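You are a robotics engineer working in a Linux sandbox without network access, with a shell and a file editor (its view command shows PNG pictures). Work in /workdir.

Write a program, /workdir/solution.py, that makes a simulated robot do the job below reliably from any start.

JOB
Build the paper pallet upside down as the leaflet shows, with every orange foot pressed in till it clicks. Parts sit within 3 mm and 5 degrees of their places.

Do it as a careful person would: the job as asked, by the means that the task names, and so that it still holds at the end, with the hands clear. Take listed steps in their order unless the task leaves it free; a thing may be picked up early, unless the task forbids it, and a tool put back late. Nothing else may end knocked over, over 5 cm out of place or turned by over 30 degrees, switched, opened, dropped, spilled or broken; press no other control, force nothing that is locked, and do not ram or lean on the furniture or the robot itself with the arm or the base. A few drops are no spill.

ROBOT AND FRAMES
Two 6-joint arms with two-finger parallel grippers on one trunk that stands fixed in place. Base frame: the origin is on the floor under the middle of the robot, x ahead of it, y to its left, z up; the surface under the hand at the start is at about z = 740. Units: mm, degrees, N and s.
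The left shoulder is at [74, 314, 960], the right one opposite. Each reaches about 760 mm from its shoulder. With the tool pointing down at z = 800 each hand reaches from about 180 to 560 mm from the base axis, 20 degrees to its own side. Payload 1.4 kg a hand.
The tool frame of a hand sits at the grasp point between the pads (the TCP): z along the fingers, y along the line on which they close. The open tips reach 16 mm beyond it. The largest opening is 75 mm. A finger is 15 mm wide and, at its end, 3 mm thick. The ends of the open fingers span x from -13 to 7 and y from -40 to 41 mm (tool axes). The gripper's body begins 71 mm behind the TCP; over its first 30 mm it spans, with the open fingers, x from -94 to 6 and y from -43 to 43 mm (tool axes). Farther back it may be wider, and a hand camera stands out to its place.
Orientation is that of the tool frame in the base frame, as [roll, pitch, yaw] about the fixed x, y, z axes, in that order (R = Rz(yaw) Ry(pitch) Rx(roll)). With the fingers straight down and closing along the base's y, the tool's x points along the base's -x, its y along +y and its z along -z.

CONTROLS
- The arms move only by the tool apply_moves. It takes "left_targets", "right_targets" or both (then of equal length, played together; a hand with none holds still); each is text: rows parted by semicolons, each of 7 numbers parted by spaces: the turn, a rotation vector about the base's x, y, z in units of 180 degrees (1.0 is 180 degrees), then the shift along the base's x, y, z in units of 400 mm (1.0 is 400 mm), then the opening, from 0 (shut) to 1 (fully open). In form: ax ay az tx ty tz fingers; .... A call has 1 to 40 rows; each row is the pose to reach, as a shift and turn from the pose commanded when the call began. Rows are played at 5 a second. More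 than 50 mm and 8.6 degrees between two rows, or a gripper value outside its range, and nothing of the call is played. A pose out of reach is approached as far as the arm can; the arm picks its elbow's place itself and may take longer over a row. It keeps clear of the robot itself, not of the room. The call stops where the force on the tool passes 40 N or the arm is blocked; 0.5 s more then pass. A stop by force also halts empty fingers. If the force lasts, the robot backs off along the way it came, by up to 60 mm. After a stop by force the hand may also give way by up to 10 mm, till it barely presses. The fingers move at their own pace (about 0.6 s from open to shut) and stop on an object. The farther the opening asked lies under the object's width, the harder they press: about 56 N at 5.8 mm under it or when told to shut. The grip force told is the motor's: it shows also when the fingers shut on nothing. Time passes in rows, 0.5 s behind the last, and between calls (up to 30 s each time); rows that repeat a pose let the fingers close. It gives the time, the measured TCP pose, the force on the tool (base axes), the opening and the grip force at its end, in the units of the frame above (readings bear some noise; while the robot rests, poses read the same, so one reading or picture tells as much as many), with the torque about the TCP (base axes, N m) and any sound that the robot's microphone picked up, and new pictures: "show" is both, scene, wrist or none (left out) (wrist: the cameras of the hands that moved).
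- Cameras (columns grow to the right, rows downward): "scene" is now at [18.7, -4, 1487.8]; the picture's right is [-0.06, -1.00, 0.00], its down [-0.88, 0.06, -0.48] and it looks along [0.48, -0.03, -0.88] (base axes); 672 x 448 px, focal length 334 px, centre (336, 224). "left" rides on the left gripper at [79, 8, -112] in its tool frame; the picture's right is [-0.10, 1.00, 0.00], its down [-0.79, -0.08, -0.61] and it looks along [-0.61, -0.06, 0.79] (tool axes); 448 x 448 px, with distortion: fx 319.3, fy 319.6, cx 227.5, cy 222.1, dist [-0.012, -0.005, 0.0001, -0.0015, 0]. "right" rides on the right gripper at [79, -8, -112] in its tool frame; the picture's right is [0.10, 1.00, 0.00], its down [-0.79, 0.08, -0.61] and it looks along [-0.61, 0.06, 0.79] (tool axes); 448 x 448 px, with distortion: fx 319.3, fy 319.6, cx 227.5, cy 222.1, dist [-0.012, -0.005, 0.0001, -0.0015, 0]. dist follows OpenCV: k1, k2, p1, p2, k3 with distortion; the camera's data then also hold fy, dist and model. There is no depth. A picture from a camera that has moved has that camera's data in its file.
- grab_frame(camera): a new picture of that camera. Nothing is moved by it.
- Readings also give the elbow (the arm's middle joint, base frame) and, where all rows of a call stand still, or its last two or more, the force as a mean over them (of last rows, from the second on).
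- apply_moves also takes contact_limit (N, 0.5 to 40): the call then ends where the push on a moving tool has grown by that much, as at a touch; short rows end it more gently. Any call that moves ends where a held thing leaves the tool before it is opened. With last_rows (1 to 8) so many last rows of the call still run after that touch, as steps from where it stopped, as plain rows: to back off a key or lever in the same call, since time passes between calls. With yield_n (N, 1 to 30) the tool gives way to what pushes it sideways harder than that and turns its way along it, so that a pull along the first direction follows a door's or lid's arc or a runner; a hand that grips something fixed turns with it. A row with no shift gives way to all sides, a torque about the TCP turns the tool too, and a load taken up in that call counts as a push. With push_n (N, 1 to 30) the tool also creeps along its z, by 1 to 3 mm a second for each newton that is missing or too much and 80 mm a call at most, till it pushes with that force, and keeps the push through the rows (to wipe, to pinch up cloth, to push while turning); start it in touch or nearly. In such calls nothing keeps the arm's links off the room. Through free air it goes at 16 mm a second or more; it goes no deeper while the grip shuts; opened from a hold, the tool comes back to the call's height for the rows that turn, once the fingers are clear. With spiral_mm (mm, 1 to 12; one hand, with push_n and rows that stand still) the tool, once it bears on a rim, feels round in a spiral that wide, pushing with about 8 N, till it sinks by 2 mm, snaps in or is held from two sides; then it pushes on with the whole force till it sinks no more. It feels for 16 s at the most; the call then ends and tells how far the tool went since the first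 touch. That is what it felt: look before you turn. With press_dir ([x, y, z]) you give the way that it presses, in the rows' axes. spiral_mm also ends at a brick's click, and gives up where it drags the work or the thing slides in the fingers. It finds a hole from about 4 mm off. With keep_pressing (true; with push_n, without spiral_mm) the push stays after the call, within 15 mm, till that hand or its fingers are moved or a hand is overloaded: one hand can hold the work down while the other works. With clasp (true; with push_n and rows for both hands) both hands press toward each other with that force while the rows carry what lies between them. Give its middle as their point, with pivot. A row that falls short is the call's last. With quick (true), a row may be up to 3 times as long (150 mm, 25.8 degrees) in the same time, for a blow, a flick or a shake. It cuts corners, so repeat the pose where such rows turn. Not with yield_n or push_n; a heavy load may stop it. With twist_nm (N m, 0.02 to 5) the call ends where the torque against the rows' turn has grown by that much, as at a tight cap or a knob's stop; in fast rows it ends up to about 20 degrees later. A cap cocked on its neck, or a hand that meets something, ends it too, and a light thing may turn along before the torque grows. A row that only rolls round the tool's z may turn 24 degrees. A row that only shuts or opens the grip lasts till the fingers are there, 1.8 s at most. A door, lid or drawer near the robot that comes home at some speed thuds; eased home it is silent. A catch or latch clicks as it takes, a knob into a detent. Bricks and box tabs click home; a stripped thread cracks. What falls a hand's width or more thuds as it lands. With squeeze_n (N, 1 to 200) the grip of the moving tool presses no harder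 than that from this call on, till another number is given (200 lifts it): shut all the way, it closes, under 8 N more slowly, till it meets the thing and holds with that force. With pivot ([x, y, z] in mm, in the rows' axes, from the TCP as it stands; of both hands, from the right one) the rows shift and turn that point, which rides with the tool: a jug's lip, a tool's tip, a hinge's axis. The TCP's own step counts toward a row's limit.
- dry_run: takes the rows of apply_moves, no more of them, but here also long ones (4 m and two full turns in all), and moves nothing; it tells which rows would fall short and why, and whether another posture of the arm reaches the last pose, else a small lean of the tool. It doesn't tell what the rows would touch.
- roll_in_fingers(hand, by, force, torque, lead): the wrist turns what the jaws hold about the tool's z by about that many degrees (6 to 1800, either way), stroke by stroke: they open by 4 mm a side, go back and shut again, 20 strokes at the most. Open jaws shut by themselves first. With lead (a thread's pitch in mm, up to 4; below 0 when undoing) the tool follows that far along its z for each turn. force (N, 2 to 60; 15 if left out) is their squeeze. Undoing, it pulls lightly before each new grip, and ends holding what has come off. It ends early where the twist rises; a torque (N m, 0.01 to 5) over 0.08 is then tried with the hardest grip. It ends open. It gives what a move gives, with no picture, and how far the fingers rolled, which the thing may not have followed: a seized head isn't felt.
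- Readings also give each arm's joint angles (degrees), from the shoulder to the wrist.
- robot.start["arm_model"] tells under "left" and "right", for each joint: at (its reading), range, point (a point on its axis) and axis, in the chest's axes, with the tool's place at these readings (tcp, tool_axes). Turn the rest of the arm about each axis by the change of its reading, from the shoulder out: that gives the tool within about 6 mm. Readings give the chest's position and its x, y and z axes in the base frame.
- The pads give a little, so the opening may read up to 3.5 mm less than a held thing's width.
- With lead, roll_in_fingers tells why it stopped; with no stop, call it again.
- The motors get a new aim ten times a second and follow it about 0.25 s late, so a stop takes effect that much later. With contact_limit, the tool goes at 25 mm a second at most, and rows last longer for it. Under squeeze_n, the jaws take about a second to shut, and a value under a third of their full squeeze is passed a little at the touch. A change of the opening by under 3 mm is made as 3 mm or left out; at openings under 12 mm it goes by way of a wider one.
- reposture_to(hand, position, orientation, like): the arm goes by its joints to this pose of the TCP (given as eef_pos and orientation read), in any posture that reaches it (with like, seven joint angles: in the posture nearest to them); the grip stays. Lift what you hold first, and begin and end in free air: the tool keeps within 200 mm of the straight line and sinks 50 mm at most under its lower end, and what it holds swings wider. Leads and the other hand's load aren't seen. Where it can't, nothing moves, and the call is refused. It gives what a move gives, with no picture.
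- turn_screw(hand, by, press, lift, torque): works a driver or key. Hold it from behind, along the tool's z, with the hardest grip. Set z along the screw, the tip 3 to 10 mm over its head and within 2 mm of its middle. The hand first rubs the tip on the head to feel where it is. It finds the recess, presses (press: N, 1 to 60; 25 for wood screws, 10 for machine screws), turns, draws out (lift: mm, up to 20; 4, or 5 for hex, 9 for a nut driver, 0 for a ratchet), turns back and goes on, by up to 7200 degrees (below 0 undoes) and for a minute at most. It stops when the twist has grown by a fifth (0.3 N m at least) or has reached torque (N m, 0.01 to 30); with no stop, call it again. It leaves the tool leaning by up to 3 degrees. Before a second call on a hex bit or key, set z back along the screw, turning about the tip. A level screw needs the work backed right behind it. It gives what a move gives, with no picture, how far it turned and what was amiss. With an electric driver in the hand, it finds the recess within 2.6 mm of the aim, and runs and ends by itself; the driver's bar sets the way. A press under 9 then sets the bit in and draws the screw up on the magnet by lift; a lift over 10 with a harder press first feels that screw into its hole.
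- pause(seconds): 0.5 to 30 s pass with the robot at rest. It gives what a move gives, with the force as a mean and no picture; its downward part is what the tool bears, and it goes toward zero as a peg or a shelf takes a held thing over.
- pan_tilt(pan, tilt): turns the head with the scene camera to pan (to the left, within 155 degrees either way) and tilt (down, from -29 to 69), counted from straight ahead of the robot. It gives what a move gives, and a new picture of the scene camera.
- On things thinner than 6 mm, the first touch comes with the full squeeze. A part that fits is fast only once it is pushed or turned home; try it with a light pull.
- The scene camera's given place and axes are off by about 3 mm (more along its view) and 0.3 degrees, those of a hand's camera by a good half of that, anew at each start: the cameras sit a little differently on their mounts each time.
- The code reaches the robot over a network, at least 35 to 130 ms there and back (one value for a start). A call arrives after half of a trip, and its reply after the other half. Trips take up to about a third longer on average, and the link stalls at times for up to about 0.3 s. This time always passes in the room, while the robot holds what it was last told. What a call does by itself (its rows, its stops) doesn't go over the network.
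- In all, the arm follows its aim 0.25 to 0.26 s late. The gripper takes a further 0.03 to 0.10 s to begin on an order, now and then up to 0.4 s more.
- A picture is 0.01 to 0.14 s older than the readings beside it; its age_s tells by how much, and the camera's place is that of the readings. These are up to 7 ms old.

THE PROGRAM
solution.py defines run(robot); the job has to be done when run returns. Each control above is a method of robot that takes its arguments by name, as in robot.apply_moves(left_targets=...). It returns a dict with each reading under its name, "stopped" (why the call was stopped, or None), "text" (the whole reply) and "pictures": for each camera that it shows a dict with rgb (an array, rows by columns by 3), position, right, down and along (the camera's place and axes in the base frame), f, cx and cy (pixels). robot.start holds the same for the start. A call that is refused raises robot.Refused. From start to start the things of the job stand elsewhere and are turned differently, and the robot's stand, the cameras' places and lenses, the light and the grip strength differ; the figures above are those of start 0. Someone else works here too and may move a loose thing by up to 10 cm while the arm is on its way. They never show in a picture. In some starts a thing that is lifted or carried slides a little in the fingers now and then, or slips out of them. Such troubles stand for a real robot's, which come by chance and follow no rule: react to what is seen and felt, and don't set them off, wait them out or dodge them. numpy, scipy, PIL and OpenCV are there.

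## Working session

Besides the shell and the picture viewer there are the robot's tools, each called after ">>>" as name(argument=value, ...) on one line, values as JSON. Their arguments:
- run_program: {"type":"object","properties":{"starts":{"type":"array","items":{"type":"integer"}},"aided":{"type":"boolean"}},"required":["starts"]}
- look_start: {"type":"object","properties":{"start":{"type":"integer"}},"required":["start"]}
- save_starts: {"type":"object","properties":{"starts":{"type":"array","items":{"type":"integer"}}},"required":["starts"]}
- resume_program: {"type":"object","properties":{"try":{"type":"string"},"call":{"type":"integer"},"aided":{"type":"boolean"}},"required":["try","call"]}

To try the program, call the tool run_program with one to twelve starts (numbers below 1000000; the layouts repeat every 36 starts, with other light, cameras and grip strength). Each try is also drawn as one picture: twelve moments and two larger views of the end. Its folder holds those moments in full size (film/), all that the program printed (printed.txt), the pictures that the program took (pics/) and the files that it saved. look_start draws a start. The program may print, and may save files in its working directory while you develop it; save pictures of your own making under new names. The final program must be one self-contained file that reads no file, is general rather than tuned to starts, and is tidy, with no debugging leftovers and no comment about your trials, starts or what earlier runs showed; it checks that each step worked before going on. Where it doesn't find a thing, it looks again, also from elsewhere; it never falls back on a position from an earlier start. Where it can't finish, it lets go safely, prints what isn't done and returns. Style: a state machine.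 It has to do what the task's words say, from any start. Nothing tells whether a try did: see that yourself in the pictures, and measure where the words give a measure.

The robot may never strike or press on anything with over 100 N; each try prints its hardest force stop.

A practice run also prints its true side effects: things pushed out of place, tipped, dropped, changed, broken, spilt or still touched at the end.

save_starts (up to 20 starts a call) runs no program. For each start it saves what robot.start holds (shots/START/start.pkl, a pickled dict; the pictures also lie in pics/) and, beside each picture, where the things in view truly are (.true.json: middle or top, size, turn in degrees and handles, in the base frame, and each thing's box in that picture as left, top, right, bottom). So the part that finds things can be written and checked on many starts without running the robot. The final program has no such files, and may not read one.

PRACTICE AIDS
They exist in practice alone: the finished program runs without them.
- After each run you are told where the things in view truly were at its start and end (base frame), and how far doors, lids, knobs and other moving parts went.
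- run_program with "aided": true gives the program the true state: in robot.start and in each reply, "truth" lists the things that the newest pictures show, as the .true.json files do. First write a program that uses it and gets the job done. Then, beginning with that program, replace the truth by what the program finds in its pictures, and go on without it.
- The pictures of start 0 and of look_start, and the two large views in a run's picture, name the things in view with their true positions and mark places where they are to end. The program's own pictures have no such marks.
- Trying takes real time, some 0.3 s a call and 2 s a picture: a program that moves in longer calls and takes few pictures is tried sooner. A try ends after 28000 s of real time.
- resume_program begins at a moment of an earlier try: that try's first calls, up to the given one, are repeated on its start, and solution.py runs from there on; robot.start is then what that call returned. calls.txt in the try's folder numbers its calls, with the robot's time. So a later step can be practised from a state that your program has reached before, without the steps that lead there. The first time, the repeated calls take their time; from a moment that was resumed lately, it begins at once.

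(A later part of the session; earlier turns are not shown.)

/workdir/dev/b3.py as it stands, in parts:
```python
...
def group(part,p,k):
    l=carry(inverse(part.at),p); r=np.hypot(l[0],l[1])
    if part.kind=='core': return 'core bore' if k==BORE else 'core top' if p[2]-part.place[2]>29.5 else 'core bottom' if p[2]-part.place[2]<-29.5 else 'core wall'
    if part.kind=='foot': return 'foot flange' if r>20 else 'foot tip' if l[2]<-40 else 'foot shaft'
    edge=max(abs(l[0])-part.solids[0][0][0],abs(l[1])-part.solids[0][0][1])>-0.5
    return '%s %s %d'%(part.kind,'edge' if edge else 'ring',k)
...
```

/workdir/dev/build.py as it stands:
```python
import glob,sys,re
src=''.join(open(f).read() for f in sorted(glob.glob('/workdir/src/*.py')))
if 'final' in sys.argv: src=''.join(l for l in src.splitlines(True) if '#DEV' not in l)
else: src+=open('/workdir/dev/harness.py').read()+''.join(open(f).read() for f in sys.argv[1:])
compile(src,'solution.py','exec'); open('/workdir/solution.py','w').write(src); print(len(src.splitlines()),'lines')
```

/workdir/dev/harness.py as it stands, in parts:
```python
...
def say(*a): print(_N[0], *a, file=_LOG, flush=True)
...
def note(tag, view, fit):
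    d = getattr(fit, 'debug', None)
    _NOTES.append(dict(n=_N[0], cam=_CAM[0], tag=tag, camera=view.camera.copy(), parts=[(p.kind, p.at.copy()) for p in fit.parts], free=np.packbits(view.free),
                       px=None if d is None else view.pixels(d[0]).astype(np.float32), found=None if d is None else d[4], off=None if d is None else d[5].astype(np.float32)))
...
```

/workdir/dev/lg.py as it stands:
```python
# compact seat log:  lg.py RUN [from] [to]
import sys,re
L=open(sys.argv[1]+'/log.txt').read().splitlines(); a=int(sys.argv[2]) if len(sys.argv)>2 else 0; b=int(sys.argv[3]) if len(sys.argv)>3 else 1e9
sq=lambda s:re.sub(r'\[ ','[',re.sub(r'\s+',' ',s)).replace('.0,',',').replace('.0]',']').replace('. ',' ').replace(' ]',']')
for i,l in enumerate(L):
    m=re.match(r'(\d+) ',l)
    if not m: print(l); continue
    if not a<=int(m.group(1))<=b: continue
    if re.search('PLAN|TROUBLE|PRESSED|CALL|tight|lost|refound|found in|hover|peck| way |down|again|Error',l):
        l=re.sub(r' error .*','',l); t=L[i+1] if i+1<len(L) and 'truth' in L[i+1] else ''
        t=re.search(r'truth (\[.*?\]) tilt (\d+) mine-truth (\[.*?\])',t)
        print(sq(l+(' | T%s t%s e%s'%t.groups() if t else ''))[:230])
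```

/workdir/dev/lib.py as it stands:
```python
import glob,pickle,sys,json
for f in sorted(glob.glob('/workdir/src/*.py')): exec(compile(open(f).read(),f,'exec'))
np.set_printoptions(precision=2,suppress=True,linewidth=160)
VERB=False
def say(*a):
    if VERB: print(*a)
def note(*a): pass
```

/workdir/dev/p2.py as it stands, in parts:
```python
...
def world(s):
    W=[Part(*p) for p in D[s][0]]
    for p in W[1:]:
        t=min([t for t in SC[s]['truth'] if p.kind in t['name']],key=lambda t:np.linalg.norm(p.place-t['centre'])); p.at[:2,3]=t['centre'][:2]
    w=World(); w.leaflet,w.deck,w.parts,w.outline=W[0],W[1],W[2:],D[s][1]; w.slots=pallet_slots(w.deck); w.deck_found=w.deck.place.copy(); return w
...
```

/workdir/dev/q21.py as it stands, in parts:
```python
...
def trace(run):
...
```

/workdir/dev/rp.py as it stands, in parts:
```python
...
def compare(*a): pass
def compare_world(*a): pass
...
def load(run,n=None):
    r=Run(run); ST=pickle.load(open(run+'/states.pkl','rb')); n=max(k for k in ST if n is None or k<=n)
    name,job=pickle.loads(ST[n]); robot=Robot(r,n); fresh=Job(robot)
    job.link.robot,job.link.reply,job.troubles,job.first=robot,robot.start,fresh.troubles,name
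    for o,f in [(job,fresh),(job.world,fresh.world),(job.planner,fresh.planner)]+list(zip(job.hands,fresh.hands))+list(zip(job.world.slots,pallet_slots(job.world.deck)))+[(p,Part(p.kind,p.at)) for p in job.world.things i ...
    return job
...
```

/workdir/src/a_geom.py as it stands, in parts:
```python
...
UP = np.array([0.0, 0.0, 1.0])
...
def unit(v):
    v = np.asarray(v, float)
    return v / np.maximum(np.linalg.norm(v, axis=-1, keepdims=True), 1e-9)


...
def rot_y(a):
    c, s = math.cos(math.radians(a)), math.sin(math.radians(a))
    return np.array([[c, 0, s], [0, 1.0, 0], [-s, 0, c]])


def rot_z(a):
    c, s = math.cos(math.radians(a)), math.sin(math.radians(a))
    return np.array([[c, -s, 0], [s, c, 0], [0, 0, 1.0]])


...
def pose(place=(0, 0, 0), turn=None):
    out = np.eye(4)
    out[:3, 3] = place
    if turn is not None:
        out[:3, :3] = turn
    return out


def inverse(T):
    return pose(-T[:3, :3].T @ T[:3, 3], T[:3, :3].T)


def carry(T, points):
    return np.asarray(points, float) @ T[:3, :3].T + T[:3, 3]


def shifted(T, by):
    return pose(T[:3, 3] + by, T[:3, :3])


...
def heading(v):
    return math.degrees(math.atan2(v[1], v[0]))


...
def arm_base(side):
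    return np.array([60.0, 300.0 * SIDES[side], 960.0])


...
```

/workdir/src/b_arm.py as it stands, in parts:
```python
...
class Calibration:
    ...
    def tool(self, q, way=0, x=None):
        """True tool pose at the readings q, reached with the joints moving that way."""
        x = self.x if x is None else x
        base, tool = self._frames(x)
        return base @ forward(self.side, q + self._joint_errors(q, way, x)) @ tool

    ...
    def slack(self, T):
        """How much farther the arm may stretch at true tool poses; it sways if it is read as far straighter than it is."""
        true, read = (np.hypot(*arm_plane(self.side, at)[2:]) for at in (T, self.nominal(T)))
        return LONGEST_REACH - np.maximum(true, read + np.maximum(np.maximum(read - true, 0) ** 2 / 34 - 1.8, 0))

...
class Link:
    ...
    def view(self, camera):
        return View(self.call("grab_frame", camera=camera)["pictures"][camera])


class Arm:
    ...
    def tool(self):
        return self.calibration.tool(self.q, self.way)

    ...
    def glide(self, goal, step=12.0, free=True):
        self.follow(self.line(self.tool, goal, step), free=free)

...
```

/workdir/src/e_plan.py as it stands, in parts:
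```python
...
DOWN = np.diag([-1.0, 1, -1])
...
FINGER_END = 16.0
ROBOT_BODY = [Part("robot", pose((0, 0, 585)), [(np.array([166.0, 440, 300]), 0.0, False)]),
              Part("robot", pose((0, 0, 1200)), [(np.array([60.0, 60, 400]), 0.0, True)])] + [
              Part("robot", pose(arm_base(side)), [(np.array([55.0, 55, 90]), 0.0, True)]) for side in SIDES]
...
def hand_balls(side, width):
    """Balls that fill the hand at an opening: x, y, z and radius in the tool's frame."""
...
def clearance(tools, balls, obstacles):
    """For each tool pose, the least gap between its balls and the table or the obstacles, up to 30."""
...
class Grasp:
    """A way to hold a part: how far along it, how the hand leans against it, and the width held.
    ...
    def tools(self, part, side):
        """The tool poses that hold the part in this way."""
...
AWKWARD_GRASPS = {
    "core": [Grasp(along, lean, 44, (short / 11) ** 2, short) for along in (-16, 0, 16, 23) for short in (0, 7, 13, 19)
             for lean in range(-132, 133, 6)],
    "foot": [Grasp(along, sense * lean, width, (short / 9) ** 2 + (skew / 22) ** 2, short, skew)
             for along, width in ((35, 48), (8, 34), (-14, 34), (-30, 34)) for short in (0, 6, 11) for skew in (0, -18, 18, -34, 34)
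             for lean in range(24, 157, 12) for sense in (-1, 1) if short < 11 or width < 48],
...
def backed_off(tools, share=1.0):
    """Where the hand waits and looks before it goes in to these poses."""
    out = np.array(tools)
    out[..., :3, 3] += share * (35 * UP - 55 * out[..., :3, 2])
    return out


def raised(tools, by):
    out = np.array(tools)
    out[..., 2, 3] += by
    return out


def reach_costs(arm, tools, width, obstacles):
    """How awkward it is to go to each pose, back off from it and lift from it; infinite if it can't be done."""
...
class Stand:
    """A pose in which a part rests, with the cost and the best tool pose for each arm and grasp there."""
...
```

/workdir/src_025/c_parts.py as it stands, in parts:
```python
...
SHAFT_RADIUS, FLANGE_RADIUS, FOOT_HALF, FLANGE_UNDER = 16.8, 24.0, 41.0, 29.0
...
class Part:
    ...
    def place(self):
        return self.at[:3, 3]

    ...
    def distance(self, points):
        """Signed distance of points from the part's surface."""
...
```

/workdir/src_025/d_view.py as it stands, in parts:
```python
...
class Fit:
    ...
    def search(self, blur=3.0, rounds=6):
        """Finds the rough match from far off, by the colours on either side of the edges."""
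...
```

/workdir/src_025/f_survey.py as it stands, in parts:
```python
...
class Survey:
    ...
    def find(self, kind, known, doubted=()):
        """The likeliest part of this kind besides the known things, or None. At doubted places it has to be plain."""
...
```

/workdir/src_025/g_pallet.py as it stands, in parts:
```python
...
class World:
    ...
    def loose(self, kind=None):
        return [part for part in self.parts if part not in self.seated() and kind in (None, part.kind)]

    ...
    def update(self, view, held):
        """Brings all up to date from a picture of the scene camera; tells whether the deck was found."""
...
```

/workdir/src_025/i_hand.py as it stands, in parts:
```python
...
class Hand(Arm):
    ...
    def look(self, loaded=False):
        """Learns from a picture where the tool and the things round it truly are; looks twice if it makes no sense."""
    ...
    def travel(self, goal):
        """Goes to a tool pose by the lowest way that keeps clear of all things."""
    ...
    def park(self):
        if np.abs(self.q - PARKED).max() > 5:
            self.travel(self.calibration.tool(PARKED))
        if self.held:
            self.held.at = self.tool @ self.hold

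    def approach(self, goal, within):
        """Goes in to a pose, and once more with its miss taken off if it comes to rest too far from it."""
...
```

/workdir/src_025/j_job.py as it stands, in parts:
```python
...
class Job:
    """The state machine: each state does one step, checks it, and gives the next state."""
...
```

```bash
cd /workdir && cat > dev/r2.py <<'EOF'
exec(open('/workdir/dev/rp.py').read())
import time
job=load('runs/025_start54',443); P,W=job.planner,job.world
part=W.loose('foot')[0]
G=[Grasp(along, lean, 34, (short / 9) ** 2 + (skew / 22) ** 2, short, skew) for along in (-22,-30,-34) for short in (0,6,11,14) for skew in (0,-18,18) for lean in range(-156,-100,3)]
t=time.time(); st=Stand(part,P.arms[:1],G,W.things+ROBOT_BODY); print(time.time()-t)
for o in np.argsort(st.costs)[:10]:
    a,g=st.options[o]; T=st.tools[o]; print('  ',a.side,g.along,g.lean,g.short,g.skew,round(st.costs[o],2),T[:3,3],T[:3,2]*10,T[:3,1]*10,a.calibration.slack(T).round(1),clearance(T[None],hand_balls('left',g.opening),W.things).round(1))
t=time.time(); st=Stand(part,P.arms,AWKWARD_GRASPS['foot'],W.things+ROBOT_BODY); print(time.time()-t)
EOF
python dev/r2.py; python - <<'EOF'
import pickle,glob,re
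exec(open('/workdir/dev/rp.py').read())
out=[]
for run in sorted(glob.glob('/workdir/runs/02[145]_*')):
    try: ST=pickle.load(open(run+'/states.pkl','rb'))
    except: continue
    ks=sorted(ST); j=pickle.loads(ST[ks[len(ks)//4]])[1]
    out.append('%s:%.0f/%.0f'%(run.split('start')[1],*[h.calibration.x[12] for h in j.hands]))
print(' '.join(out))
EOF
```

```text
0.24515032768249512
   left -34 -144 14 18 4.63 [727.51 216.13 763.25] [ 7.84 -2.98 -5.45] [4.81 8.47 2.28] 5.1 [1.7]
   left -30 -144 14 18 5.1 [731.39 215.27 763.66] [ 7.84 -2.98 -5.45] [4.81 8.47 2.28] 1.1 [2.1]
   left -34 -102 14 -18 inf [736.66 213.08 742.94] [ 0.8  -0.83  9.93] [-5.05 -8.63 -0.32] -331.0 [-258.7]
   left -34 -156 14 18 inf [726.  208.8 752.7] [8.64 0.99 4.94] [ 0.95 -9.95  0.32] -105.2 [-187.4]
   left -34 -153 14 18 inf [726.27 208.8  751.95] [8.37 0.97 5.39] [ 0.95 -9.95  0.32] -118.1 [-195.4]
   left -34 -150 14 18 inf [726.58 208.81 751.21] [8.07 0.96 5.82] [ 0.95 -9.95  0.32] -131.2 [-203.1]
   left -34 -147 14 18 inf [726.93 208.82 750.49] [7.76 0.94 6.24] [ 0.95 -9.95  0.32] -144.3 [-210.4]
   left -34 -141 14 18 inf [727.74 208.85 749.11] [7.06 0.9  7.02] [ 0.95 -9.95  0.32] -170.7 [-223.6]
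   left -34 -138 14 18 inf [728.2  208.87 748.45] [6.69 0.88 7.38] [ 0.95 -9.95  0.32] -183.9 [-229.5]
   left -34 -126 14 -18 inf [731.85 215.79 746.09] [ 4.23 -2.79  8.62] [-5.05 -8.63 -0.32] -242.9 [-248.]
0.7987360954284668
10:15/5 11:17/4 13:-5/6 16:19/22 17:14/-15 19:-1/6 20:11/-6 21:-18/2 22:-4/4 3:1/-1 5:-1/6 7:-2/-3 36:5/2 39:6/1 44:-6/4 46:17/9 50:-9/-29 51:-2/8 52:10/16 53:13/-23 54:-20/11 59:-7/-4 60:4/1 63:10/3
```

```bash
cd /workdir && cat > dev/x3.py <<'EOF'

RESUME = ('025_start54', 443, 'drag')
def _drag(self):
    W = self.world; hand = self.hands[0]; part = min(W.loose('foot'), key=lambda p: -p.place[0])
    for rep, (opening, rolls, leans, depth) in enumerate([(0, (-90, 90), range(40, 80, 4), 6), (16, (0,), range(30, 70, 3), 6)]):
        others = [t for t in W.things if t is not part] + ROBOT_BODY
        def plan():
            home = unit((arm_base('left') - part.place) * [1, 1, 0])
            top = part.place - 22 * part.axis + (SHAFT_RADIUS - (2 if opening else 0)) * UP
            tools = np.array([pose(top + 3 * UP, rot_z(heading(part.axis)) @ rot_y(-lean) @ DOWN @ rot_z(r)) @ pose(-FINGER_END * UP) for lean in leans for r in rolls])
            c = reach_costs(hand, tools, opening, others); say('costs', c); return tools[c.argmin()]
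        T = plan(); hand.opening = opening
        hand.travel(backed_off(T)); hand.find(part); T = plan()
        hand.glide(raised(T, 25)); hand.look(); T = plan()
        hand.approach(raised(T, 8), 2.5); hand.look(); compare(hand, part); f0 = hand.force
        hand.glide(raised(hand.tool, -8 - depth - 4), 3, free=False); say('pressed', hand.tool[:3, 3] - T[:3, 3], hand.force, f0)
        self.link.view('left'); compare(hand, part)
        hand.glide(shifted(raised(hand.tool, -depth), -45 * unit(part.axis * [1, 1, 0])), 4, free=False); say('dragged', hand.tool[:3, 3] - T[:3, 3], hand.force)
        self.link.view('left'); compare(hand, part)
        hand.glide(raised(hand.tool, 70)); hand.park(); W.update(self.link.view('scene'), []); compare_world(W)
        part = min(W.loose('foot'), key=lambda p: -p.place[0]); say('now', part.place, part.axis)
Job.drag = _drag
EOF
python dev/build.py dev/x3.py; grep -n "^44[0-5]" runs/025_start54/calls.txt | cut -c1-120; head -3 runs/025_start54/calls.txt | cut -c1-200
```

```text
2366 lines
440:440 864.1 s apply_moves
441:441 864.2 s grab_frame
442:442 869.6 s apply_moves
443:443 869.7 s grab_frame
444:444 876.9 s apply_moves
445:445 877.0 s grab_frame
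1 2.2 s apply_moves
2 6.2 s apply_moves
3 7.3 s pan_tilt
```

>>> resume_program(try="025_start54", call=443, aided=true)

```text
start 54: the program ran to its end; ended at 923 s after 28 calls; force stops 0; side effects: none; picture: runs/026_start54/film.png
truly, at the start (base frame, mm): pallet deck middle [526.0, -91.0, 750.0], turned -87.0 degrees; pallet core middle [345.0, 199.0, 770.0], turned -169.0 degrees; pallet core middle [555.0, 341.0, 770.0], turned -84.0 degrees; pallet core middle [488.0, 447.0, 770.0], turned 178.0 degrees; pallet core middle [661.0, 287.0, 770.0], turned -73.0 degrees; pallet core middle [428.0, 193.0, 770.0], turned 85.0 degrees; pallet core middle [648.0, 183.0, 770.0], turned -93.0 degrees; pallet runner middle [540.0, -351.0, 748.0], turned -92.0 degrees; pallet runner middle [525.0, -431.0, 748.0], turned -90.0 degrees; pallet runner middle [531.0, -558.0, 748.0], turned 71.0 degrees; pallet foot middle [574.0, 452.0, 761.0], turned 175.0 degrees; pallet foot middle [353.0, 430.0, 761.0], turned -26.0 degrees; pallet foot middle [389.0, 346.0, 761.0], turned 99.0 degrees; pallet foot middle [725.0, 451.0, 761.0], turned 128.0 degrees; pallet foot middle [772.0, 206.0, 761.0], turned 96.0 degrees; pallet foot middle [504.0, 211.0, 761.0], turned 146.0 degrees
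truly, at the end (base frame, mm): pallet deck middle [486.0, -93.0, 750.0], turned -88.0 degrees; pallet core middle [382.0, -256.0, 780.0], turned -167.0 degrees; pallet core middle [596.0, -89.0, 780.0], turned -106.0 degrees; pallet runner middle [481.0, 68.0, 812.0], turned -88.0 degrees; pallet runner middle [486.0, -92.0, 812.0], turned -88.0 degrees; pallet runner middle [491.0, -252.0, 812.0], turned 92.0 degrees; pallet foot middle [591.0, 71.0, 791.0], turned 122.0 degrees; pallet foot middle [376.0, -95.0, 791.0], turned 164.0 degrees; pallet foot middle [382.0, -255.0, 791.0], turned 62.0 degrees; pallet foot middle [601.0, -249.0, 793.0], turned 58.0 degrees; pallet foot middle [765.0, 206.0, 760.0], turned 104.0 degrees; pallet foot middle [370.0, 63.0, 793.0], turned 38.0 degrees
calls 28 robot s 922.4 real s 493 cpu 1
```

```bash
cd /workdir && cut -c1-220 runs/026_start54/log.txt | grep -v "fit "; python dev/ov.py runs/026_start54 1-28 .66 raw
```

```text
0 == prepare
2 == _drag
2 costs [inf inf inf inf inf inf inf 2.  2.4 1.9 2.1 2.  2.2 2.2 2.3 2.3 2.5 2.5 2.6 2.6]
4    look f74/74 [-0.6 -1.5 -1.4 -0.   0.1 -0.2]
4 costs [inf inf inf inf inf inf inf 2.  2.2 1.9 2.1 2.  2.2 2.2 2.3 2.3 2.4 2.5 2.6 2.6]
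6    look f72/72 [-0.1  0.6 -0.5  0.   0.1  0.1]
6 costs [inf inf inf inf inf inf inf 2.  2.2 1.9 2.1 2.  2.2 2.2 2.3 2.3 2.4 2.5 2.6 2.6]
7    approach [ 0.  -0.2 -1.4]
8    look f65/68 [ 0.1  0.6  0.2  0.  -0.   0.1]
8       truth [772.0, 206.0, 761.0] tilt 84 mine-truth [1.5 0.5 0. ] my tilt 84.1 deck [486.0, -93.0] -88.0
9 pressed [ 2.2  1.4 -1.8] [-7.   1.3  3.4] [-7.4  1.6  3.1]
10       truth [772.0, 203.0, 760.0] tilt 84 mine-truth [1.5 3.5 1. ] my tilt 84.1 deck [486.0, -93.0] -88.0
11 dragged [-43.3  10.7  -9.5] [ 6.1 -2.2 -3.3]
12       truth [768.0, 205.0, 760.0] tilt 84 mine-truth [5.5 1.5 1. ] my tilt 84.1 deck [486.0, -93.0] -88.0
15 deck 1.0998581953538746 1.0
15    world [486.0, -93.0, 750.0] -88.0 [-1.4 -3.5] missing [0, 0, 0] bad [('core', [601.0, -254.0, 780.0], ([596.0, -89.0, 780.0], 0)), ('core', [589.0, 67.0, 780.0], ([596.0, -89.0, 780.0], 0))]
15 now [768.9 202.8 761. ] [ 1.  -0.2  0.1]
15 costs [inf inf inf inf inf inf inf inf inf inf 1.5 2.5 inf inf]
17    look f56/58 [-0.3 -0.7 -0.6 -0.   0.1 -0.1]
17 costs [inf inf inf inf inf inf inf inf inf inf 1.5 2.5 inf inf]
19    look f53/56 [ 0.3 -0.3  1.1 -0.  -0.1 -0. ]
19 costs [inf inf inf inf inf inf inf inf inf inf 1.7 2.5 inf inf]
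20    approach [ 0.2 -0.7 -0.7]
21    look f30/35 [ 0.   0.3 -0.2  0.  -0.   0. ]
21       truth [768.0, 205.0, 760.0] tilt 84 mine-truth [3.7 2.1 1. ] my tilt 84.1 deck [486.0, -93.0] -88.0
22 pressed [4.9 1.2 3.6] [-9.5  1.1  3.4] [-7.6  0.5  2. ]
23       truth [769.0, 207.0, 761.0] tilt 84 mine-truth [2.7 0.1 0. ] my tilt 84.1 deck [486.0, -93.0] -88.0
24 dragged [-40.4  12.2  -5.9] [ 5.9 -1.7 -3. ]
25       truth [765.0, 206.0, 760.0] tilt 84 mine-truth [6.7 1.1 1. ] my tilt 84.1 deck [486.0, -93.0] -88.0
28 deck 1.1002728236216512 1.0
28    world [486.0, -93.0, 750.0] -88.0 [-1.4 -3.5] missing [0, 0, 0] bad [('core', [601.0, -254.0, 780.0], ([596.0, -89.0, 780.0], 0)), ('core', [589.0, 67.0, 780.0], ([596.0, -89.0, 780.0], 0))]
28 now [766.2 204.7 761. ] [ 1.  -0.2  0.1]
```

View /workdir/dev/a.png

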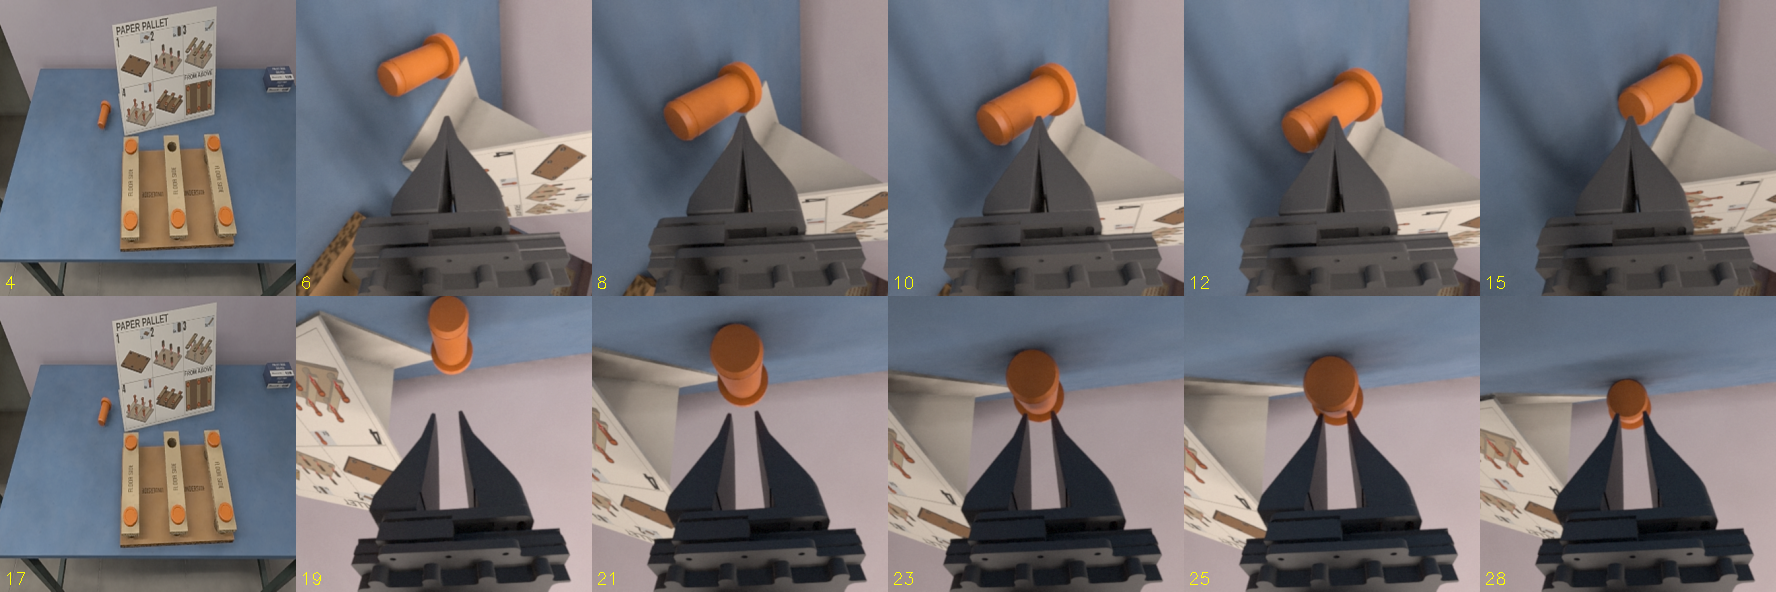

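```bash
cd /workdir && python dev/lg.py runs/025_start50 170 | cut -c1-170 | head -120; cat runs/025_start50/printed.txt | tail -20
```

```text
173 again [-0.5 -0.3 0.3]
178 way [-0 -1 -0.] [0 -1 -0.]
180 hover 0 miss [2.4 -3.9 1.9 0.2 -0.4 -0.4] | T[478, 74, 827] t8 e[-0.6 1 -0.1]
182 hover 1 miss [-0.1 -2.2 -2 -0.1 0.5 -0.5] | T[476, 76, 823] t8 e[-1 0.4 0]
184 hover 2 miss [1 0.7 1.1 -0.1 0.5 -0.2] | T[477, 79, 826] t8 e[-1 0.3 0.1]
186 peck 2 [0.8 -0.1 4 0.7 -0.2 -0.1] [3.6 4.4] [-4.3 -5.6 1.9] | T[477, 81, 816] t1 e[-0.3 -0.2 -0]
188 hover 3 miss [0.7 0.1 1.9 -0 -0.2 0] | T[479, 78, 826] t8 e[-0.7 0.7 0.9]
190 peck 3 [1.5 -1 5 0.1 -0.1 0.1] [4.7 5.2] [-6.6 -6.6 1.9] | T[478, 80, 817] t0 e[-0.5 -0.1 -0]
192 hover 4 miss [0.3 1.4 0.8 0.2 0 0.3] | T[475, 80, 825] t8 e[-0.9 0 0.8]
194 hover 5 miss [0.5 0.2 -0.2 -0.2 0.3 0] | T[475, 79, 824] t8 e[-0.8 -0.2 0.8]
196 peck 5 [-1 -0.6 1 0.5 0 -0.3] [1 1.] [-4.3 -6.8 0.7] | T[477, 81, 812] t1 e[-1.8 -0.7 1]
201 PLAN runner right [452 -351.2 748] -> [474.8 -76.9 812] slot a-45 l-18 s0 k0 1.9
208 again [3.5 -0.2 0.7]
213 way [0 1 0.] [-0 1 0.]
215 hover 0 miss [-0.4 -2.9 -0.1 0.4 -0.6 0.1] | T[474, -81, 825] t7 e[0.8 0.5 -0.1]
217 hover 1 miss [0.4 -0.8 -0.9 -0.1 0.5 -0.1] | T[475, -79, 824] t8 e[0.8 0.8 0.1]
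219 peck 1 [0.6 0.8 0.2 0.2 -0.3 0] [-0.3 0.8] [4 3.6 0.3] | T[475, -80, 812] t0 e[0.9 1 0.2]
224 PLAN runner right [558.2 -584.5 748] -> [474.1 -237.1 812] slot a-15 l-45 s0 k0 4.2
232 TROUBLE a runner is gone from before the fingers
234 CALL apply_moves {} {'stopped': 'stopped in row 18 (right hand): the arm was blocked; the commanded pose is now the measured one'}
234 TROUBLE the right arm stopped: stopped in row 18 (right hand): the arm was blocked; the commanded pose is now the measured one
235 PLAN runner right [558.8 -585.8 748] -> [474.1 -237.1 812] slot a-90 l-36 s0 k0 5.9
246 again [0.1 1.1 -20.4]
249 TROUBLE the fingers missed a runner
251 CALL apply_moves {} {'stopped': 'stopped in row 14 (right hand): the arm was blocked; the commanded pose is now the measured one', 'right hand out of reach, approache
251 TROUBLE the right arm stopped: stopped in row 14 (right hand): the arm was blocked; the commanded pose is now the measured one
252 PLAN runner right [558.8 -585.8 748] -> [474.1 -237.1 812] slot a-30 l-45 s0 k0 7.3
261 again [8.1 -4.4 -11.6]
265 CALL apply_moves {} {'stopped': 'stopped in row 16 (right hand): the arm was blocked; the commanded pose is now the measured one'}
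265 TROUBLE the right arm stopped: stopped in row 16 (right hand): the arm was blocked; the commanded pose is now the measured one
270 down [-2.1 1.9 1.3 0.4 -0.1 0.4] 0.6
274 lost core [362.1 -233.1 780] seated [47.4] [8.7]
Trouble: a runner is gone from before the fingers
Trouble: the right arm stopped: stopped in row 18 (right hand): the arm was blocked; the commanded pose is now the measured one
Trouble: the fingers missed a runner
Trouble: the right arm stopped: stopped in row 14 (right hand): the arm was blocked; the commanded pose is now the measured one
Trouble: the right arm stopped: stopped in row 16 (right hand): the arm was blocked; the commanded pose is now the measured one
Not done: 1 of the core parts not in place, 1 of the runner parts not in place, 6 of the foot parts not in place, 6 feet not clicked in
calls 347 robot s 686.0 real s 441 cpu 32
```

```bash
cd /workdir && awk '$1>=201 && $1<=224' runs/025_start50/log.txt | cut -c1-190 | grep -v "fit "; awk '$1>=270' runs/025_start50/log.txt | cut -c1-220 | grep -v "fit \|deck [0-9]" | head -40; python dev/ov.py runs/025_start50 201-224 .8 raw
```

```text
201 deck 0.32023562936677763 1.0
201    world [475.0, -80.0, 750.0] -90.0 [-0.2  3.1] missing [0, 0, 0] bad []
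201 == plan
201 PLAN runner right [ 452.  -351.2  748. ] -> [474.8 -76.9 812. ] slot a-45 l-18 s0 k0 1.9
201 == sight
203    look d34/34 r123/124 c0/0 c12/12 [-0.2  1.5 -0.2  0.2  0.1  0.1]
203 == take
203    found [-1.4  1.5  0.   0.   0.  -0.3] gap 4.0
205    look d15/15 r129/134 r2/2 [-0.1  0.1  0.6 -0.   0.   0. ]
206    approach [-1.9  2.8 -1.6]
208    again [ 3.5 -0.2  0.7]
209    gripped 56.8
211    look d23/23 r29/29 c2/2 [-0.1  1.4  0.6  0.  -0.   0.1]
211 == seat
213    look d7/8 r45/46 c66/66 c0/1 [ 0.1  0.8 -0.   0.  -0.1  0.1]
213    way [0. 1. 0.] [-0.  1.  0.]
215    look d14/15 r36/39 c38/39 c6/6 c12/13 [ 0.4 -0.5  0.5  0.  -0.1 -0.1]
215    hover 0 miss [-0.4 -2.9 -0.1  0.4 -0.6  0.1] error [-1.6 -2.3 -1.8  0.1  0.4 -0.1] [ 0.4 -1.   1. ]
215       truth [474.0, -81.0, 825.0] tilt 7 mine-truth [ 0.8  0.5 -0.1] my tilt 7.7 deck [475.0, -80.0] -90.0
217    look d14/14 r31/35 c39/40 c5/5 c12/12 [ 0.2  0.1  0.   0.  -0.  -0. ]
217    hover 1 miss [ 0.4 -0.8 -0.9 -0.1  0.5 -0.1] error [-1.6 -3.  -2.7 -0.2  0.6 -0.2] [0.3 0.2 1.4]
217       truth [475.0, -79.0, 824.0] tilt 8 mine-truth [0.8 0.8 0.1] my tilt 8.2 deck [475.0, -80.0] -90.0
219    look d15/15 r41/44 c39/40 c7/8 [-0.   0.6  1.5  0.1 -0.1  0.1]
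219    peck 1 [ 0.6  0.8  0.2  0.2 -0.3  0. ] [-0.3  0.8] [4.  3.6 0.3]
219       truth [475.0, -80.0, 812.0] tilt 0 mine-truth [0.9 1.  0.2] my tilt 0.4 deck [475.0, -80.0] -90.0
221 == check
222    look d28/31 r110/127 r75/82 c65/67 c4/5 [ 0.8  0.5  1.3  0.1 -0.3 -0. ]
222       truth [475.0, -80.0, 811.0] tilt 1 mine-truth [-1.8  0.8  0.5] my tilt 0.3 deck [475.0, -80.0] -90.0
222 == survey
224 deck 2.5004485889119223 1.0
224    world [475.0, -80.0, 750.0] -90.0 [-0.5  2.9] missing [0, 0, 0] bad [('core', [584.0, -77.0, 780.0], ([566.0, -41.0, 781.0], 90))]
224 == plan
224 PLAN runner right [ 558.2 -584.5  748. ] -> [ 474.1 -237.1  812. ] slot a-15 l-45 s0 k0 4.2
224 == sight
270    look d11/15 [-0.2  0.2 -0.  -0.1  0.1  0. ]
270    down [-2.1  1.9  1.3  0.4 -0.1  0.4] 0.6
272 == survey
274 lost core [ 362.1 -233.1  780. ] seated [47.4] [8.7]
274    world [473.0, -76.0, 750.0] -91.0 [0.2 2.1] missing [1, 0, 0] bad [('core', [581.0, -235.0, 780.0], ([586.0, -236.0, 784.0], 13)), ('core', [583.0, -75.0, 780.0], ([565.0, -39.0, 781.0], 90))]
274 == plan
274 == search
276 found foot [361.  198.4 761. ] [0.4 0.9 0.1] 0.9
276 found foot [529.2 321.9 761. ] [0.9 0.4 0.1] 0.91
276 found foot [482.8 482.3 761. ] [0.3 1.  0.1] 0.9
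276 found foot [670.3 203.  761. ] [ 0.9 -0.3  0.1] 0.91
276 found foot [681.6 299.7 761. ] [ 0.1 -1.   0.1] 0.94
276 found foot [761.7 377.9 761. ] [-0.2  1.   0.1] 0.88
276 found runner [ 434.3 -448.1  748. ] [0. 0. 1.] 0.93
282    look d11/11 r4/7 r52/52 f44/45 f19/21 [-0.6 -0.7  0.1 -0.1  0.1 -0.1]
284    look f10/10 f82/87 f77/79 [-0.2  2.6 -0.5  0.   0.   0.3]
286    look  [-0.  0.  0. -0.  0. -0.]
289    look d6/6 r40/42 [-1.6  2.9 -0.8  0.1  0.2  0.4]
291    look  [-0.  0.  0.  0.  0. -0.]
292 == plan
292 == search
294 found foot [361.  198.5 761. ] [0.4 0.9 0.1] 0.89
294 found foot [482.9 482.5 761. ] [0.3 1.  0.1] 0.9
294 found foot [529.4 321.8 761. ] [0.9 0.4 0.1] 0.91
294 found foot [670.2 203.1 761. ] [ 0.9 -0.3  0.1] 0.91
294 found foot [681.7 299.6 761. ] [ 0.1 -1.   0.1] 0.93
294 found foot [761.5 377.7 761. ] [-0.2  1.   0.1] 0.89
294 found runner [ 434.3 -448.2  748. ] [0. 0. 1.] 0.92
300    look d12/12 r5/8 r52/52 c0/1 f45/45 f17/18 [-0.8 -1.4  0.4 -0.1  0.1 -0.2]
302    look f10/10 f83/87 f76/79 [-0.3  2.3 -0.6 -0.   0.   0.3]
304    look  [-0.  0.  0.  0.  0.  0.]
307    look d6/6 r37/39 [-1.6  2.8 -1.6  0.   0.3  0.3]
309    look  [0. 0. 0. 0. 0. 0.]
310 == plan
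310 == search
312 found foot [361.2 198.5 761. ] [0.4 0.9 0.1] 0.9
312 found foot [529.5 321.8 761. ] [0.9 0.4 0.1] 0.91
312 found foot [670.3 202.9 761. ] [ 0.9 -0.3  0.1] 0.91
312 found foot [483.  482.3 761. ] [0.3 1.  0.1] 0.9
312 found foot [681.8 299.6 761. ] [ 0.1 -1.   0.1] 0.93
```

View /workdir/dev/a.png

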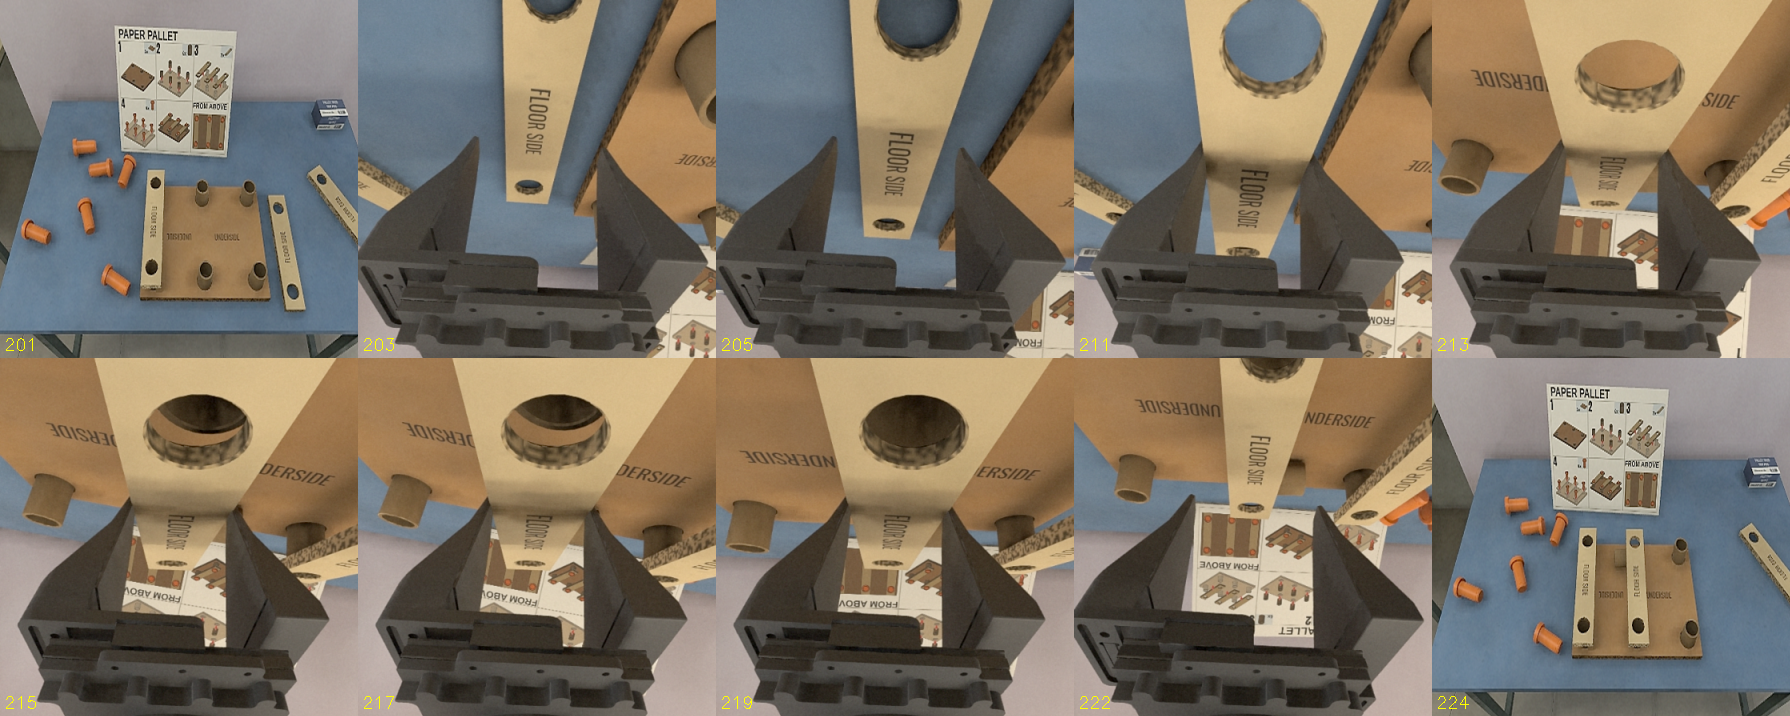

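```bash
cd /workdir && cat dev/q21.py | head -30; cat > dev/r3.py <<'EOF'
__name__='x'
exec(open('/workdir/dev/q21.py').read())
run='runs/025_start50'; r=Run(run)
for n in (203,205,211,213,215,217,219,222):
    print(n,[(t['centre'],t['tilt']) for t in r.C[n-1][2]['truth'] if t['name']=='pallet core' and t['centre'][0]>500 and -150<t['centre'][1]<0])
job=load(run,201); h=job.hands[1]; core=min(job.world.parts,key=lambda p:np.linalg.norm(p.place-[584,-77,780]))
N=r.note(211,'part'); at=N['parts'][0][1]
for n,s,Q,q,rep in trace(run):
    if n==210: hold=inverse(h.calibration.tool(q))@at
    if n in (212,214,216,218):
        print(n)
        for x in Q: 
            T=h.calibration.tool(x)@hold; e=carry(T,[[150,0,-8],[-150,0,-8]]); e=e[e[:,0].argmax()]
            print('   ',x,e,round(core.distance(carry(T,[(a,b,-8) for a in range(-150,151,10) for b in (-29,0,29)])).min(),1),h.calibration.slack(h.calibration.tool(x)).round())
EOF
python dev/r3.py
```

```text
# commanded joints against readings:  q21.py RUN from to
exec(open('/workdir/dev/lib.py').read())
import types; _m=sys.modules['sol']=types.ModuleType('sol'); vars(_m).update({k:v for k,v in globals().items() if isinstance(v,type)})
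def rp(r,s): return pose(r[s+'_eef_pos'],Rotation.from_euler('xyz',r[s+'_orientation'],degrees=True).as_matrix())
def trace(run):
    N,C=pickle.load(open(run+'/notes.pkl','rb')); cmd={}; ST=pickle.load(open(run+'/states.pkl','rb'))
    for n,(name,a,r) in enumerate(C,1):
        if n-1 in ST:
            for h in pickle.loads(ST[n-1])[1].hands: cmd[h.side]=forward(h.side,h.aim)
        if name=='apply_moves':
            s='left' if 'left_targets' in a else 'right'
            rows=np.array([[float(v) for v in x.split()] for x in a[s+'_targets'].split(';')])
            if s not in cmd: continue
            P=[nudged(cmd[s],np.r_[x[3:6]*400,x[:3]*180]) for x in rows]
            Q=np.array([backward(s,p) for p in [cmd[s]]+P])
            cmd[s]=rp(r,s) if r['stopped'] else P[-1]
            yield n,s,Q,np.delete(r[s+'_joint angles'],2),r
if __name__=='__main__':
    for n,s,Q,q,r in trace(sys.argv[1]):
        if int(sys.argv[2])<=n<int(sys.argv[3]): print(n,s,'elbow aims',Q[:,2][-7:],'aim',Q[-1],'read-aim',q-Q[-1],'F',r[s+'_force'],(r['stopped'] or '')[:17])Traceback (most recent call last):
  File "/workdir/dev/r3.py", line 3, in <module>
    run='runs/025_start50'; r=Run(run)
                              ^^^
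NameError: name 'Run' is not defined. Did you mean: 'run'?
```

```bash
cd /workdir && sed -i "s#^run='runs/025#exec(open('/workdir/dev/rp.py').read())\nrun='runs/025#" dev/r3.py && python dev/r3.py | cut -c1-130
```

```text
203 [([585.0, -80.0, 780.0], 0)]
205 [([585.0, -80.0, 780.0], 0)]
211 [([585.0, -80.0, 780.0], 0)]
213 [([577.0, -41.0, 781.0], 90)]
215 [([566.0, -41.0, 781.0], 90)]
217 [([566.0, -41.0, 781.0], 90)]
219 [([566.0, -41.0, 781.0], 90)]
222 [([566.0, -41.0, 781.0], 90)]
212
    [ -8.95  23.99 109.26  34.02  86.    -8.36] [ 609.07 -353.57  826.84] 226.0 138.0
    [ -8.99  22.59 107.48  37.16  86.16  -8.18] [ 609.4  -355.23  841.95] 229.1 134.0
    [ -8.99  21.18 105.75  40.31  86.16  -8.19] [ 608.84 -355.23  857.07] 231.6 129.0
    [ -8.99  21.18 105.75  40.31  86.16  -8.19] [ 608.84 -355.23  857.07] 231.6 129.0
    [ -7.16  24.21 104.51  40.94  86.96  -6.36] [ 609.27 -344.24  834.65] 217.3 124.0
    [-1.21 26.78 99.97 43.25 88.66 -0.62] [ 624.24 -305.19  836.34] 178.7 111.0
    [ 4.73 29.35 95.44 45.57 90.37  5.11] [ 635.09 -263.54  838.25] 137.9 98.0
    [10.68 31.91 90.9  47.88 92.08 10.85] [ 641.43 -219.75  840.39] 96.1 87.0
    [16.62 34.48 86.37 50.2  93.78 16.59] [ 642.94 -174.39  842.78] 56.4 77.0
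    [22.57 37.05 81.84 52.51 95.49 22.32] [ 639.36 -128.04  845.39] 35.4 68.0
    [28.52 39.61 77.3  54.83 97.19 28.06] [630.52 -81.32 848.22] 38.0 60.0
    [28.52 39.61 77.3  54.83 97.19 28.06] [630.52 -81.32 848.22] 38.0 60.0
    [28.52 39.61 77.3  54.83 97.19 28.06] [630.52 -81.32 848.22] 38.0 60.0
    [28.52 39.61 77.3  54.83 97.19 28.06] [630.52 -81.32 848.22] 38.0 60.0
    [28.52 39.61 77.3  54.83 97.19 28.06] [630.52 -81.32 848.22] 38.0 60.0
214
    [28.52 39.61 77.3  54.83 97.19 28.06] [630.52 -81.32 848.22] 38.0 60.0
    [28.43 39.13 77.35 52.58 96.7  27.65] [639.34 -74.25 859.9 ] 47.2 60.0
    [ 30.54  35.32  85.26  44.83 101.88  27.23] [635.92 -71.91 876.03] 55.9 81.0
    [ 32.64  31.51  93.17  37.08 107.05  26.81] [628.73 -71.22 893.59] 66.6 104.0
    [ 34.75  27.7  101.08  29.32 112.23  26.39] [617.73 -72.61 912.24] 79.5 129.0
    [ 34.75  27.7  101.08  29.32 112.23  26.39] [617.73 -72.61 912.24] 79.5 129.0
    [ 35.55  27.7  101.08  29.32 113.03  28.43] [615.29 -72.09 914.73] 81.7 129.0
    [ 35.55  30.54 101.43  28.68 113.03  28.43] [613.33 -73.65 885.66] 57.4 130.0
    [ 35.55  30.84 101.77  28.05 113.03  28.43] [613.26 -73.71 882.47] 54.3 131.0
    [ 35.55  31.14 102.1   27.42 113.03  28.43] [613.18 -73.78 879.29] 51.3 132.0
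    [ 35.55  31.45 102.42  26.78 113.03  28.43] [613.11 -73.84 876.11] 48.4 133.0
    [ 35.55  31.77 102.73  26.15 113.03  28.43] [613.05 -73.9  872.93] 45.4 134.0
    [ 35.55  31.77 102.73  26.15 113.03  28.43] [613.05 -73.9  872.93] 45.4 134.0
216
    [ 35.55  31.77 102.73  26.15 113.03  28.43] [613.05 -73.9  872.93] 45.4 134.0
    [ 35.15  28.15 100.58  29.69 112.35  28.22] [617.05 -72.67 910.96] 78.5 127.0
    [ 35.15  27.3   99.58  31.53 112.35  28.22] [616.75 -72.84 920.27] 87.4 125.0
    [ 34.11  31.37  96.97  33.51 110.24  26.76] [621.01 -71.2  886.02] 59.1 116.0
    [ 34.11  31.37  96.97  33.51 110.24  26.76] [621.01 -71.2  886.02] 59.1 116.0
    [ 35.67  31.37  96.97  33.51 112.73  28.8 ] [617.49 -68.64 892.83] 64.7 117.0
    [ 35.67  31.65  99.04  31.06 112.73  28.8 ] [615.25 -70.32 883.23] 55.8 123.0
    [ 35.67  31.93  99.39  30.42 112.73  28.8 ] [615.18 -70.39 880.04] 52.8 124.0
    [ 35.67  32.22  99.73  29.8  112.73  28.8 ] [615.1  -70.45 876.86] 49.7 125.0
    [ 35.67  32.52 100.06  29.17 112.73  28.8 ] [615.03 -70.52 873.68] 46.7 126.0
    [ 35.67  32.82 100.38  28.54 112.73  28.8 ] [614.96 -70.59 870.49] 43.8 127.0
    [ 35.67  32.82 100.38  28.54 112.73  28.8 ] [614.96 -70.59 870.49] 43.8 127.0
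218
    [ 35.67  32.82 100.38  28.54 112.73  28.8 ] [614.96 -70.59 870.49] 43.8 127.0
    [ 35.28  33.14 101.07  27.92 112.24  28.56] [614.21 -73.49 863.06] 37.5 128.0
    [ 35.28  33.36 101.56  27.08 112.24  28.55] [614.03 -73.63 860.29] 34.7 130.0
    [ 35.28  33.59 102.03  26.24 112.67  27.48] [614.31 -72.75 858.29] 32.5 131.0
    [ 35.28  33.83 102.5   25.4  112.67  27.48] [614.13 -72.89 855.52] 29.7 133.0
    [ 35.28  31.04 102.89  25.2  112.67  27.33] [616.36 -70.82 881.73] 51.7 134.0
    [ 34.33  30.7  103.53  24.44 110.26  27.33] [617.33 -72.34 877.34] 48.1 135.0
    [ 34.04  30.37 104.16  23.69 109.55  27.33] [617.31 -73.03 877.12] 47.9 137.0
    [ 33.75  30.05 104.79  22.94 108.84  28.69] [617.25 -76.91 877.05] 47.7 139.0
    [ 33.45  29.73 105.42  22.18 108.13  28.69] [617.23 -77.58 876.78] 47.5 141.0
    [ 33.16  29.43 106.04  21.44 107.41  28.79] [617.21 -78.48 876.51] 47.2 142.0
    [ 32.86  29.13 106.65  20.69 106.69  28.79] [617.19 -79.12 876.23] 46.9 144.0
    [ 32.56  28.85 107.25  19.95 105.97  28.91] [617.16 -80.04 875.94] 46.7 146.0
    [ 32.26  28.57 107.86  19.21 105.24  28.91] [617.15 -80.66 875.65] 46.4 148.0
    [ 31.96  28.29 108.45  18.46 104.51  29.04] [617.12 -81.6  875.35] 46.2 149.0
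    [ 31.65  28.03 109.04  17.72 103.78  29.04] [617.1  -82.2  875.05] 45.9 151.0
    [ 31.65  28.03 109.04  17.72 103.78  29.04] [617.1  -82.2  875.05] 45.9 151.0
```

```bash
cd /workdir && cat > dev/r4.py <<'EOF'
import glob,re,numpy as np
for run in sorted(glob.glob('/workdir/runs/02[1457-9]_*')+glob.glob('/workdir/runs/0[3-9]*')):
    try: L=open(run+'/log.txt').read().splitlines()
    except: continue
    kind=None; state=None; out=[]; fits=[]
    for l in L:
        m=re.search(r'PLAN (\w+).* (a-?\d+ l-?\d+)',l)
        if m: kind,g=m.groups()
        m=re.search(r'== (\w+)',l)
        if m: state=m.group(1); k=0; fits=[]
        m=re.match(r'(\d+)\s+fit ([\d.]+) \[.*?\] \[(.*)\]',l)
        if m: fits.append((float(m.group(2)),np.array(m.group(3).split(),float)))
        elif re.match(r'\d+\s+look',l):
            if fits and state in('take','seat','set_down'):
                s,t=max(fits,key=lambda f:f[0]); k+=1
                if s>.45 and (np.linalg.norm(t[3:])>7 or np.linalg.norm(t[:3])>7): out.append('%s %s %s %s%d d%.0f r%.0f'%(l.split()[0],kind[0],g,state[:4],k,np.linalg.norm(t[:3]),np.linalg.norm(t[3:])))
                if s<=.45: out.append('%s %s %s%d LOST'%(l.split()[0],kind[0],state[:4],k))
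            fits=[]
    if out: print(run[-11:],'; '.join(out[:9]))
EOF
python dev/r4.py
```

```text
/021_start0 286 r a-30 l-36 take1 d8 r1
/021_start1 644 f a35 l36 set_1 d7 r8
021_start12 28 f a35 l60 take1 d8 r1; 267 f a35 l36 take1 d7 r10; 401 f a35 l36 set_1 d8 r10; 441 f set_2 LOST; 493 f a35 l36 set_1 d7 r7; 549 f a35 l36 take1 d5 r9
021_start14 49 c a16 l-8 seat2 d8 r2; 159 c seat2 LOST; 161 c a16 l-24 seat3 d3 r7
021_start18 28 c a16 l-8 seat1 d8 r2; 32 c a16 l-8 seat3 d8 r3; 168 c set_2 LOST; 425 f a35 l36 set_1 d5 r7
/021_start2 176 r seat1 LOST
/021_start8 28 f take1 LOST; 191 r take1 LOST; 311 r take1 LOST
/021_start9 315 f a35 l36 set_2 d5 r8; 405 f a35 l36 set_1 d6 r11
024_start11 410 f take1 LOST; 521 f a35 l36 set_2 d7 r11
024_start13 303 f a8 l72 take1 d1 r12; 457 f set_3 LOST
024_start19 414 f a-30 l-132 take1 d7 r5
024_start20 348 f set_3 LOST; 350 f set_4 LOST; 352 f set_5 LOST
024_start22 62 c a16 l0 seat4 d10 r2; 451 f a35 l36 set_1 d7 r9
/024_start5 53 c a16 l-8 seat3 d8 r2
025_start36 359 f set_2 LOST
025_start39 70 c a16 l-8 seat2 d8 r3
025_start44 96 c a16 l-8 take1 d8 r2
025_start46 287 f set_2 LOST; 289 f set_3 LOST
025_start50 51 c a16 l-8 seat3 d7 r12; 213 r a-45 l-18 seat1 d23 r17
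025_start51 67 c a16 l0 seat3 d11 r2
025_start52 355 f set_2 LOST; 357 f set_3 LOST; 413 f set_2 LOST; 415 f set_3 LOST
025_start53 93 c a16 l0 seat4 d9 r3; 208 r seat1 LOST; 210 r seat2 LOST; 242 r take1 LOST
025_start54 41 c a16 l-8 seat2 d8 r3; 150 c a16 l-40 set_2 d5 r9; 326 f set_2 LOST
025_start59 173 r take1 LOST; 175 r seat1 LOST; 232 r a-45 l-18 seat12 d14 r3
025_start63 64 c a16 l-8 seat3 d8 r2
```

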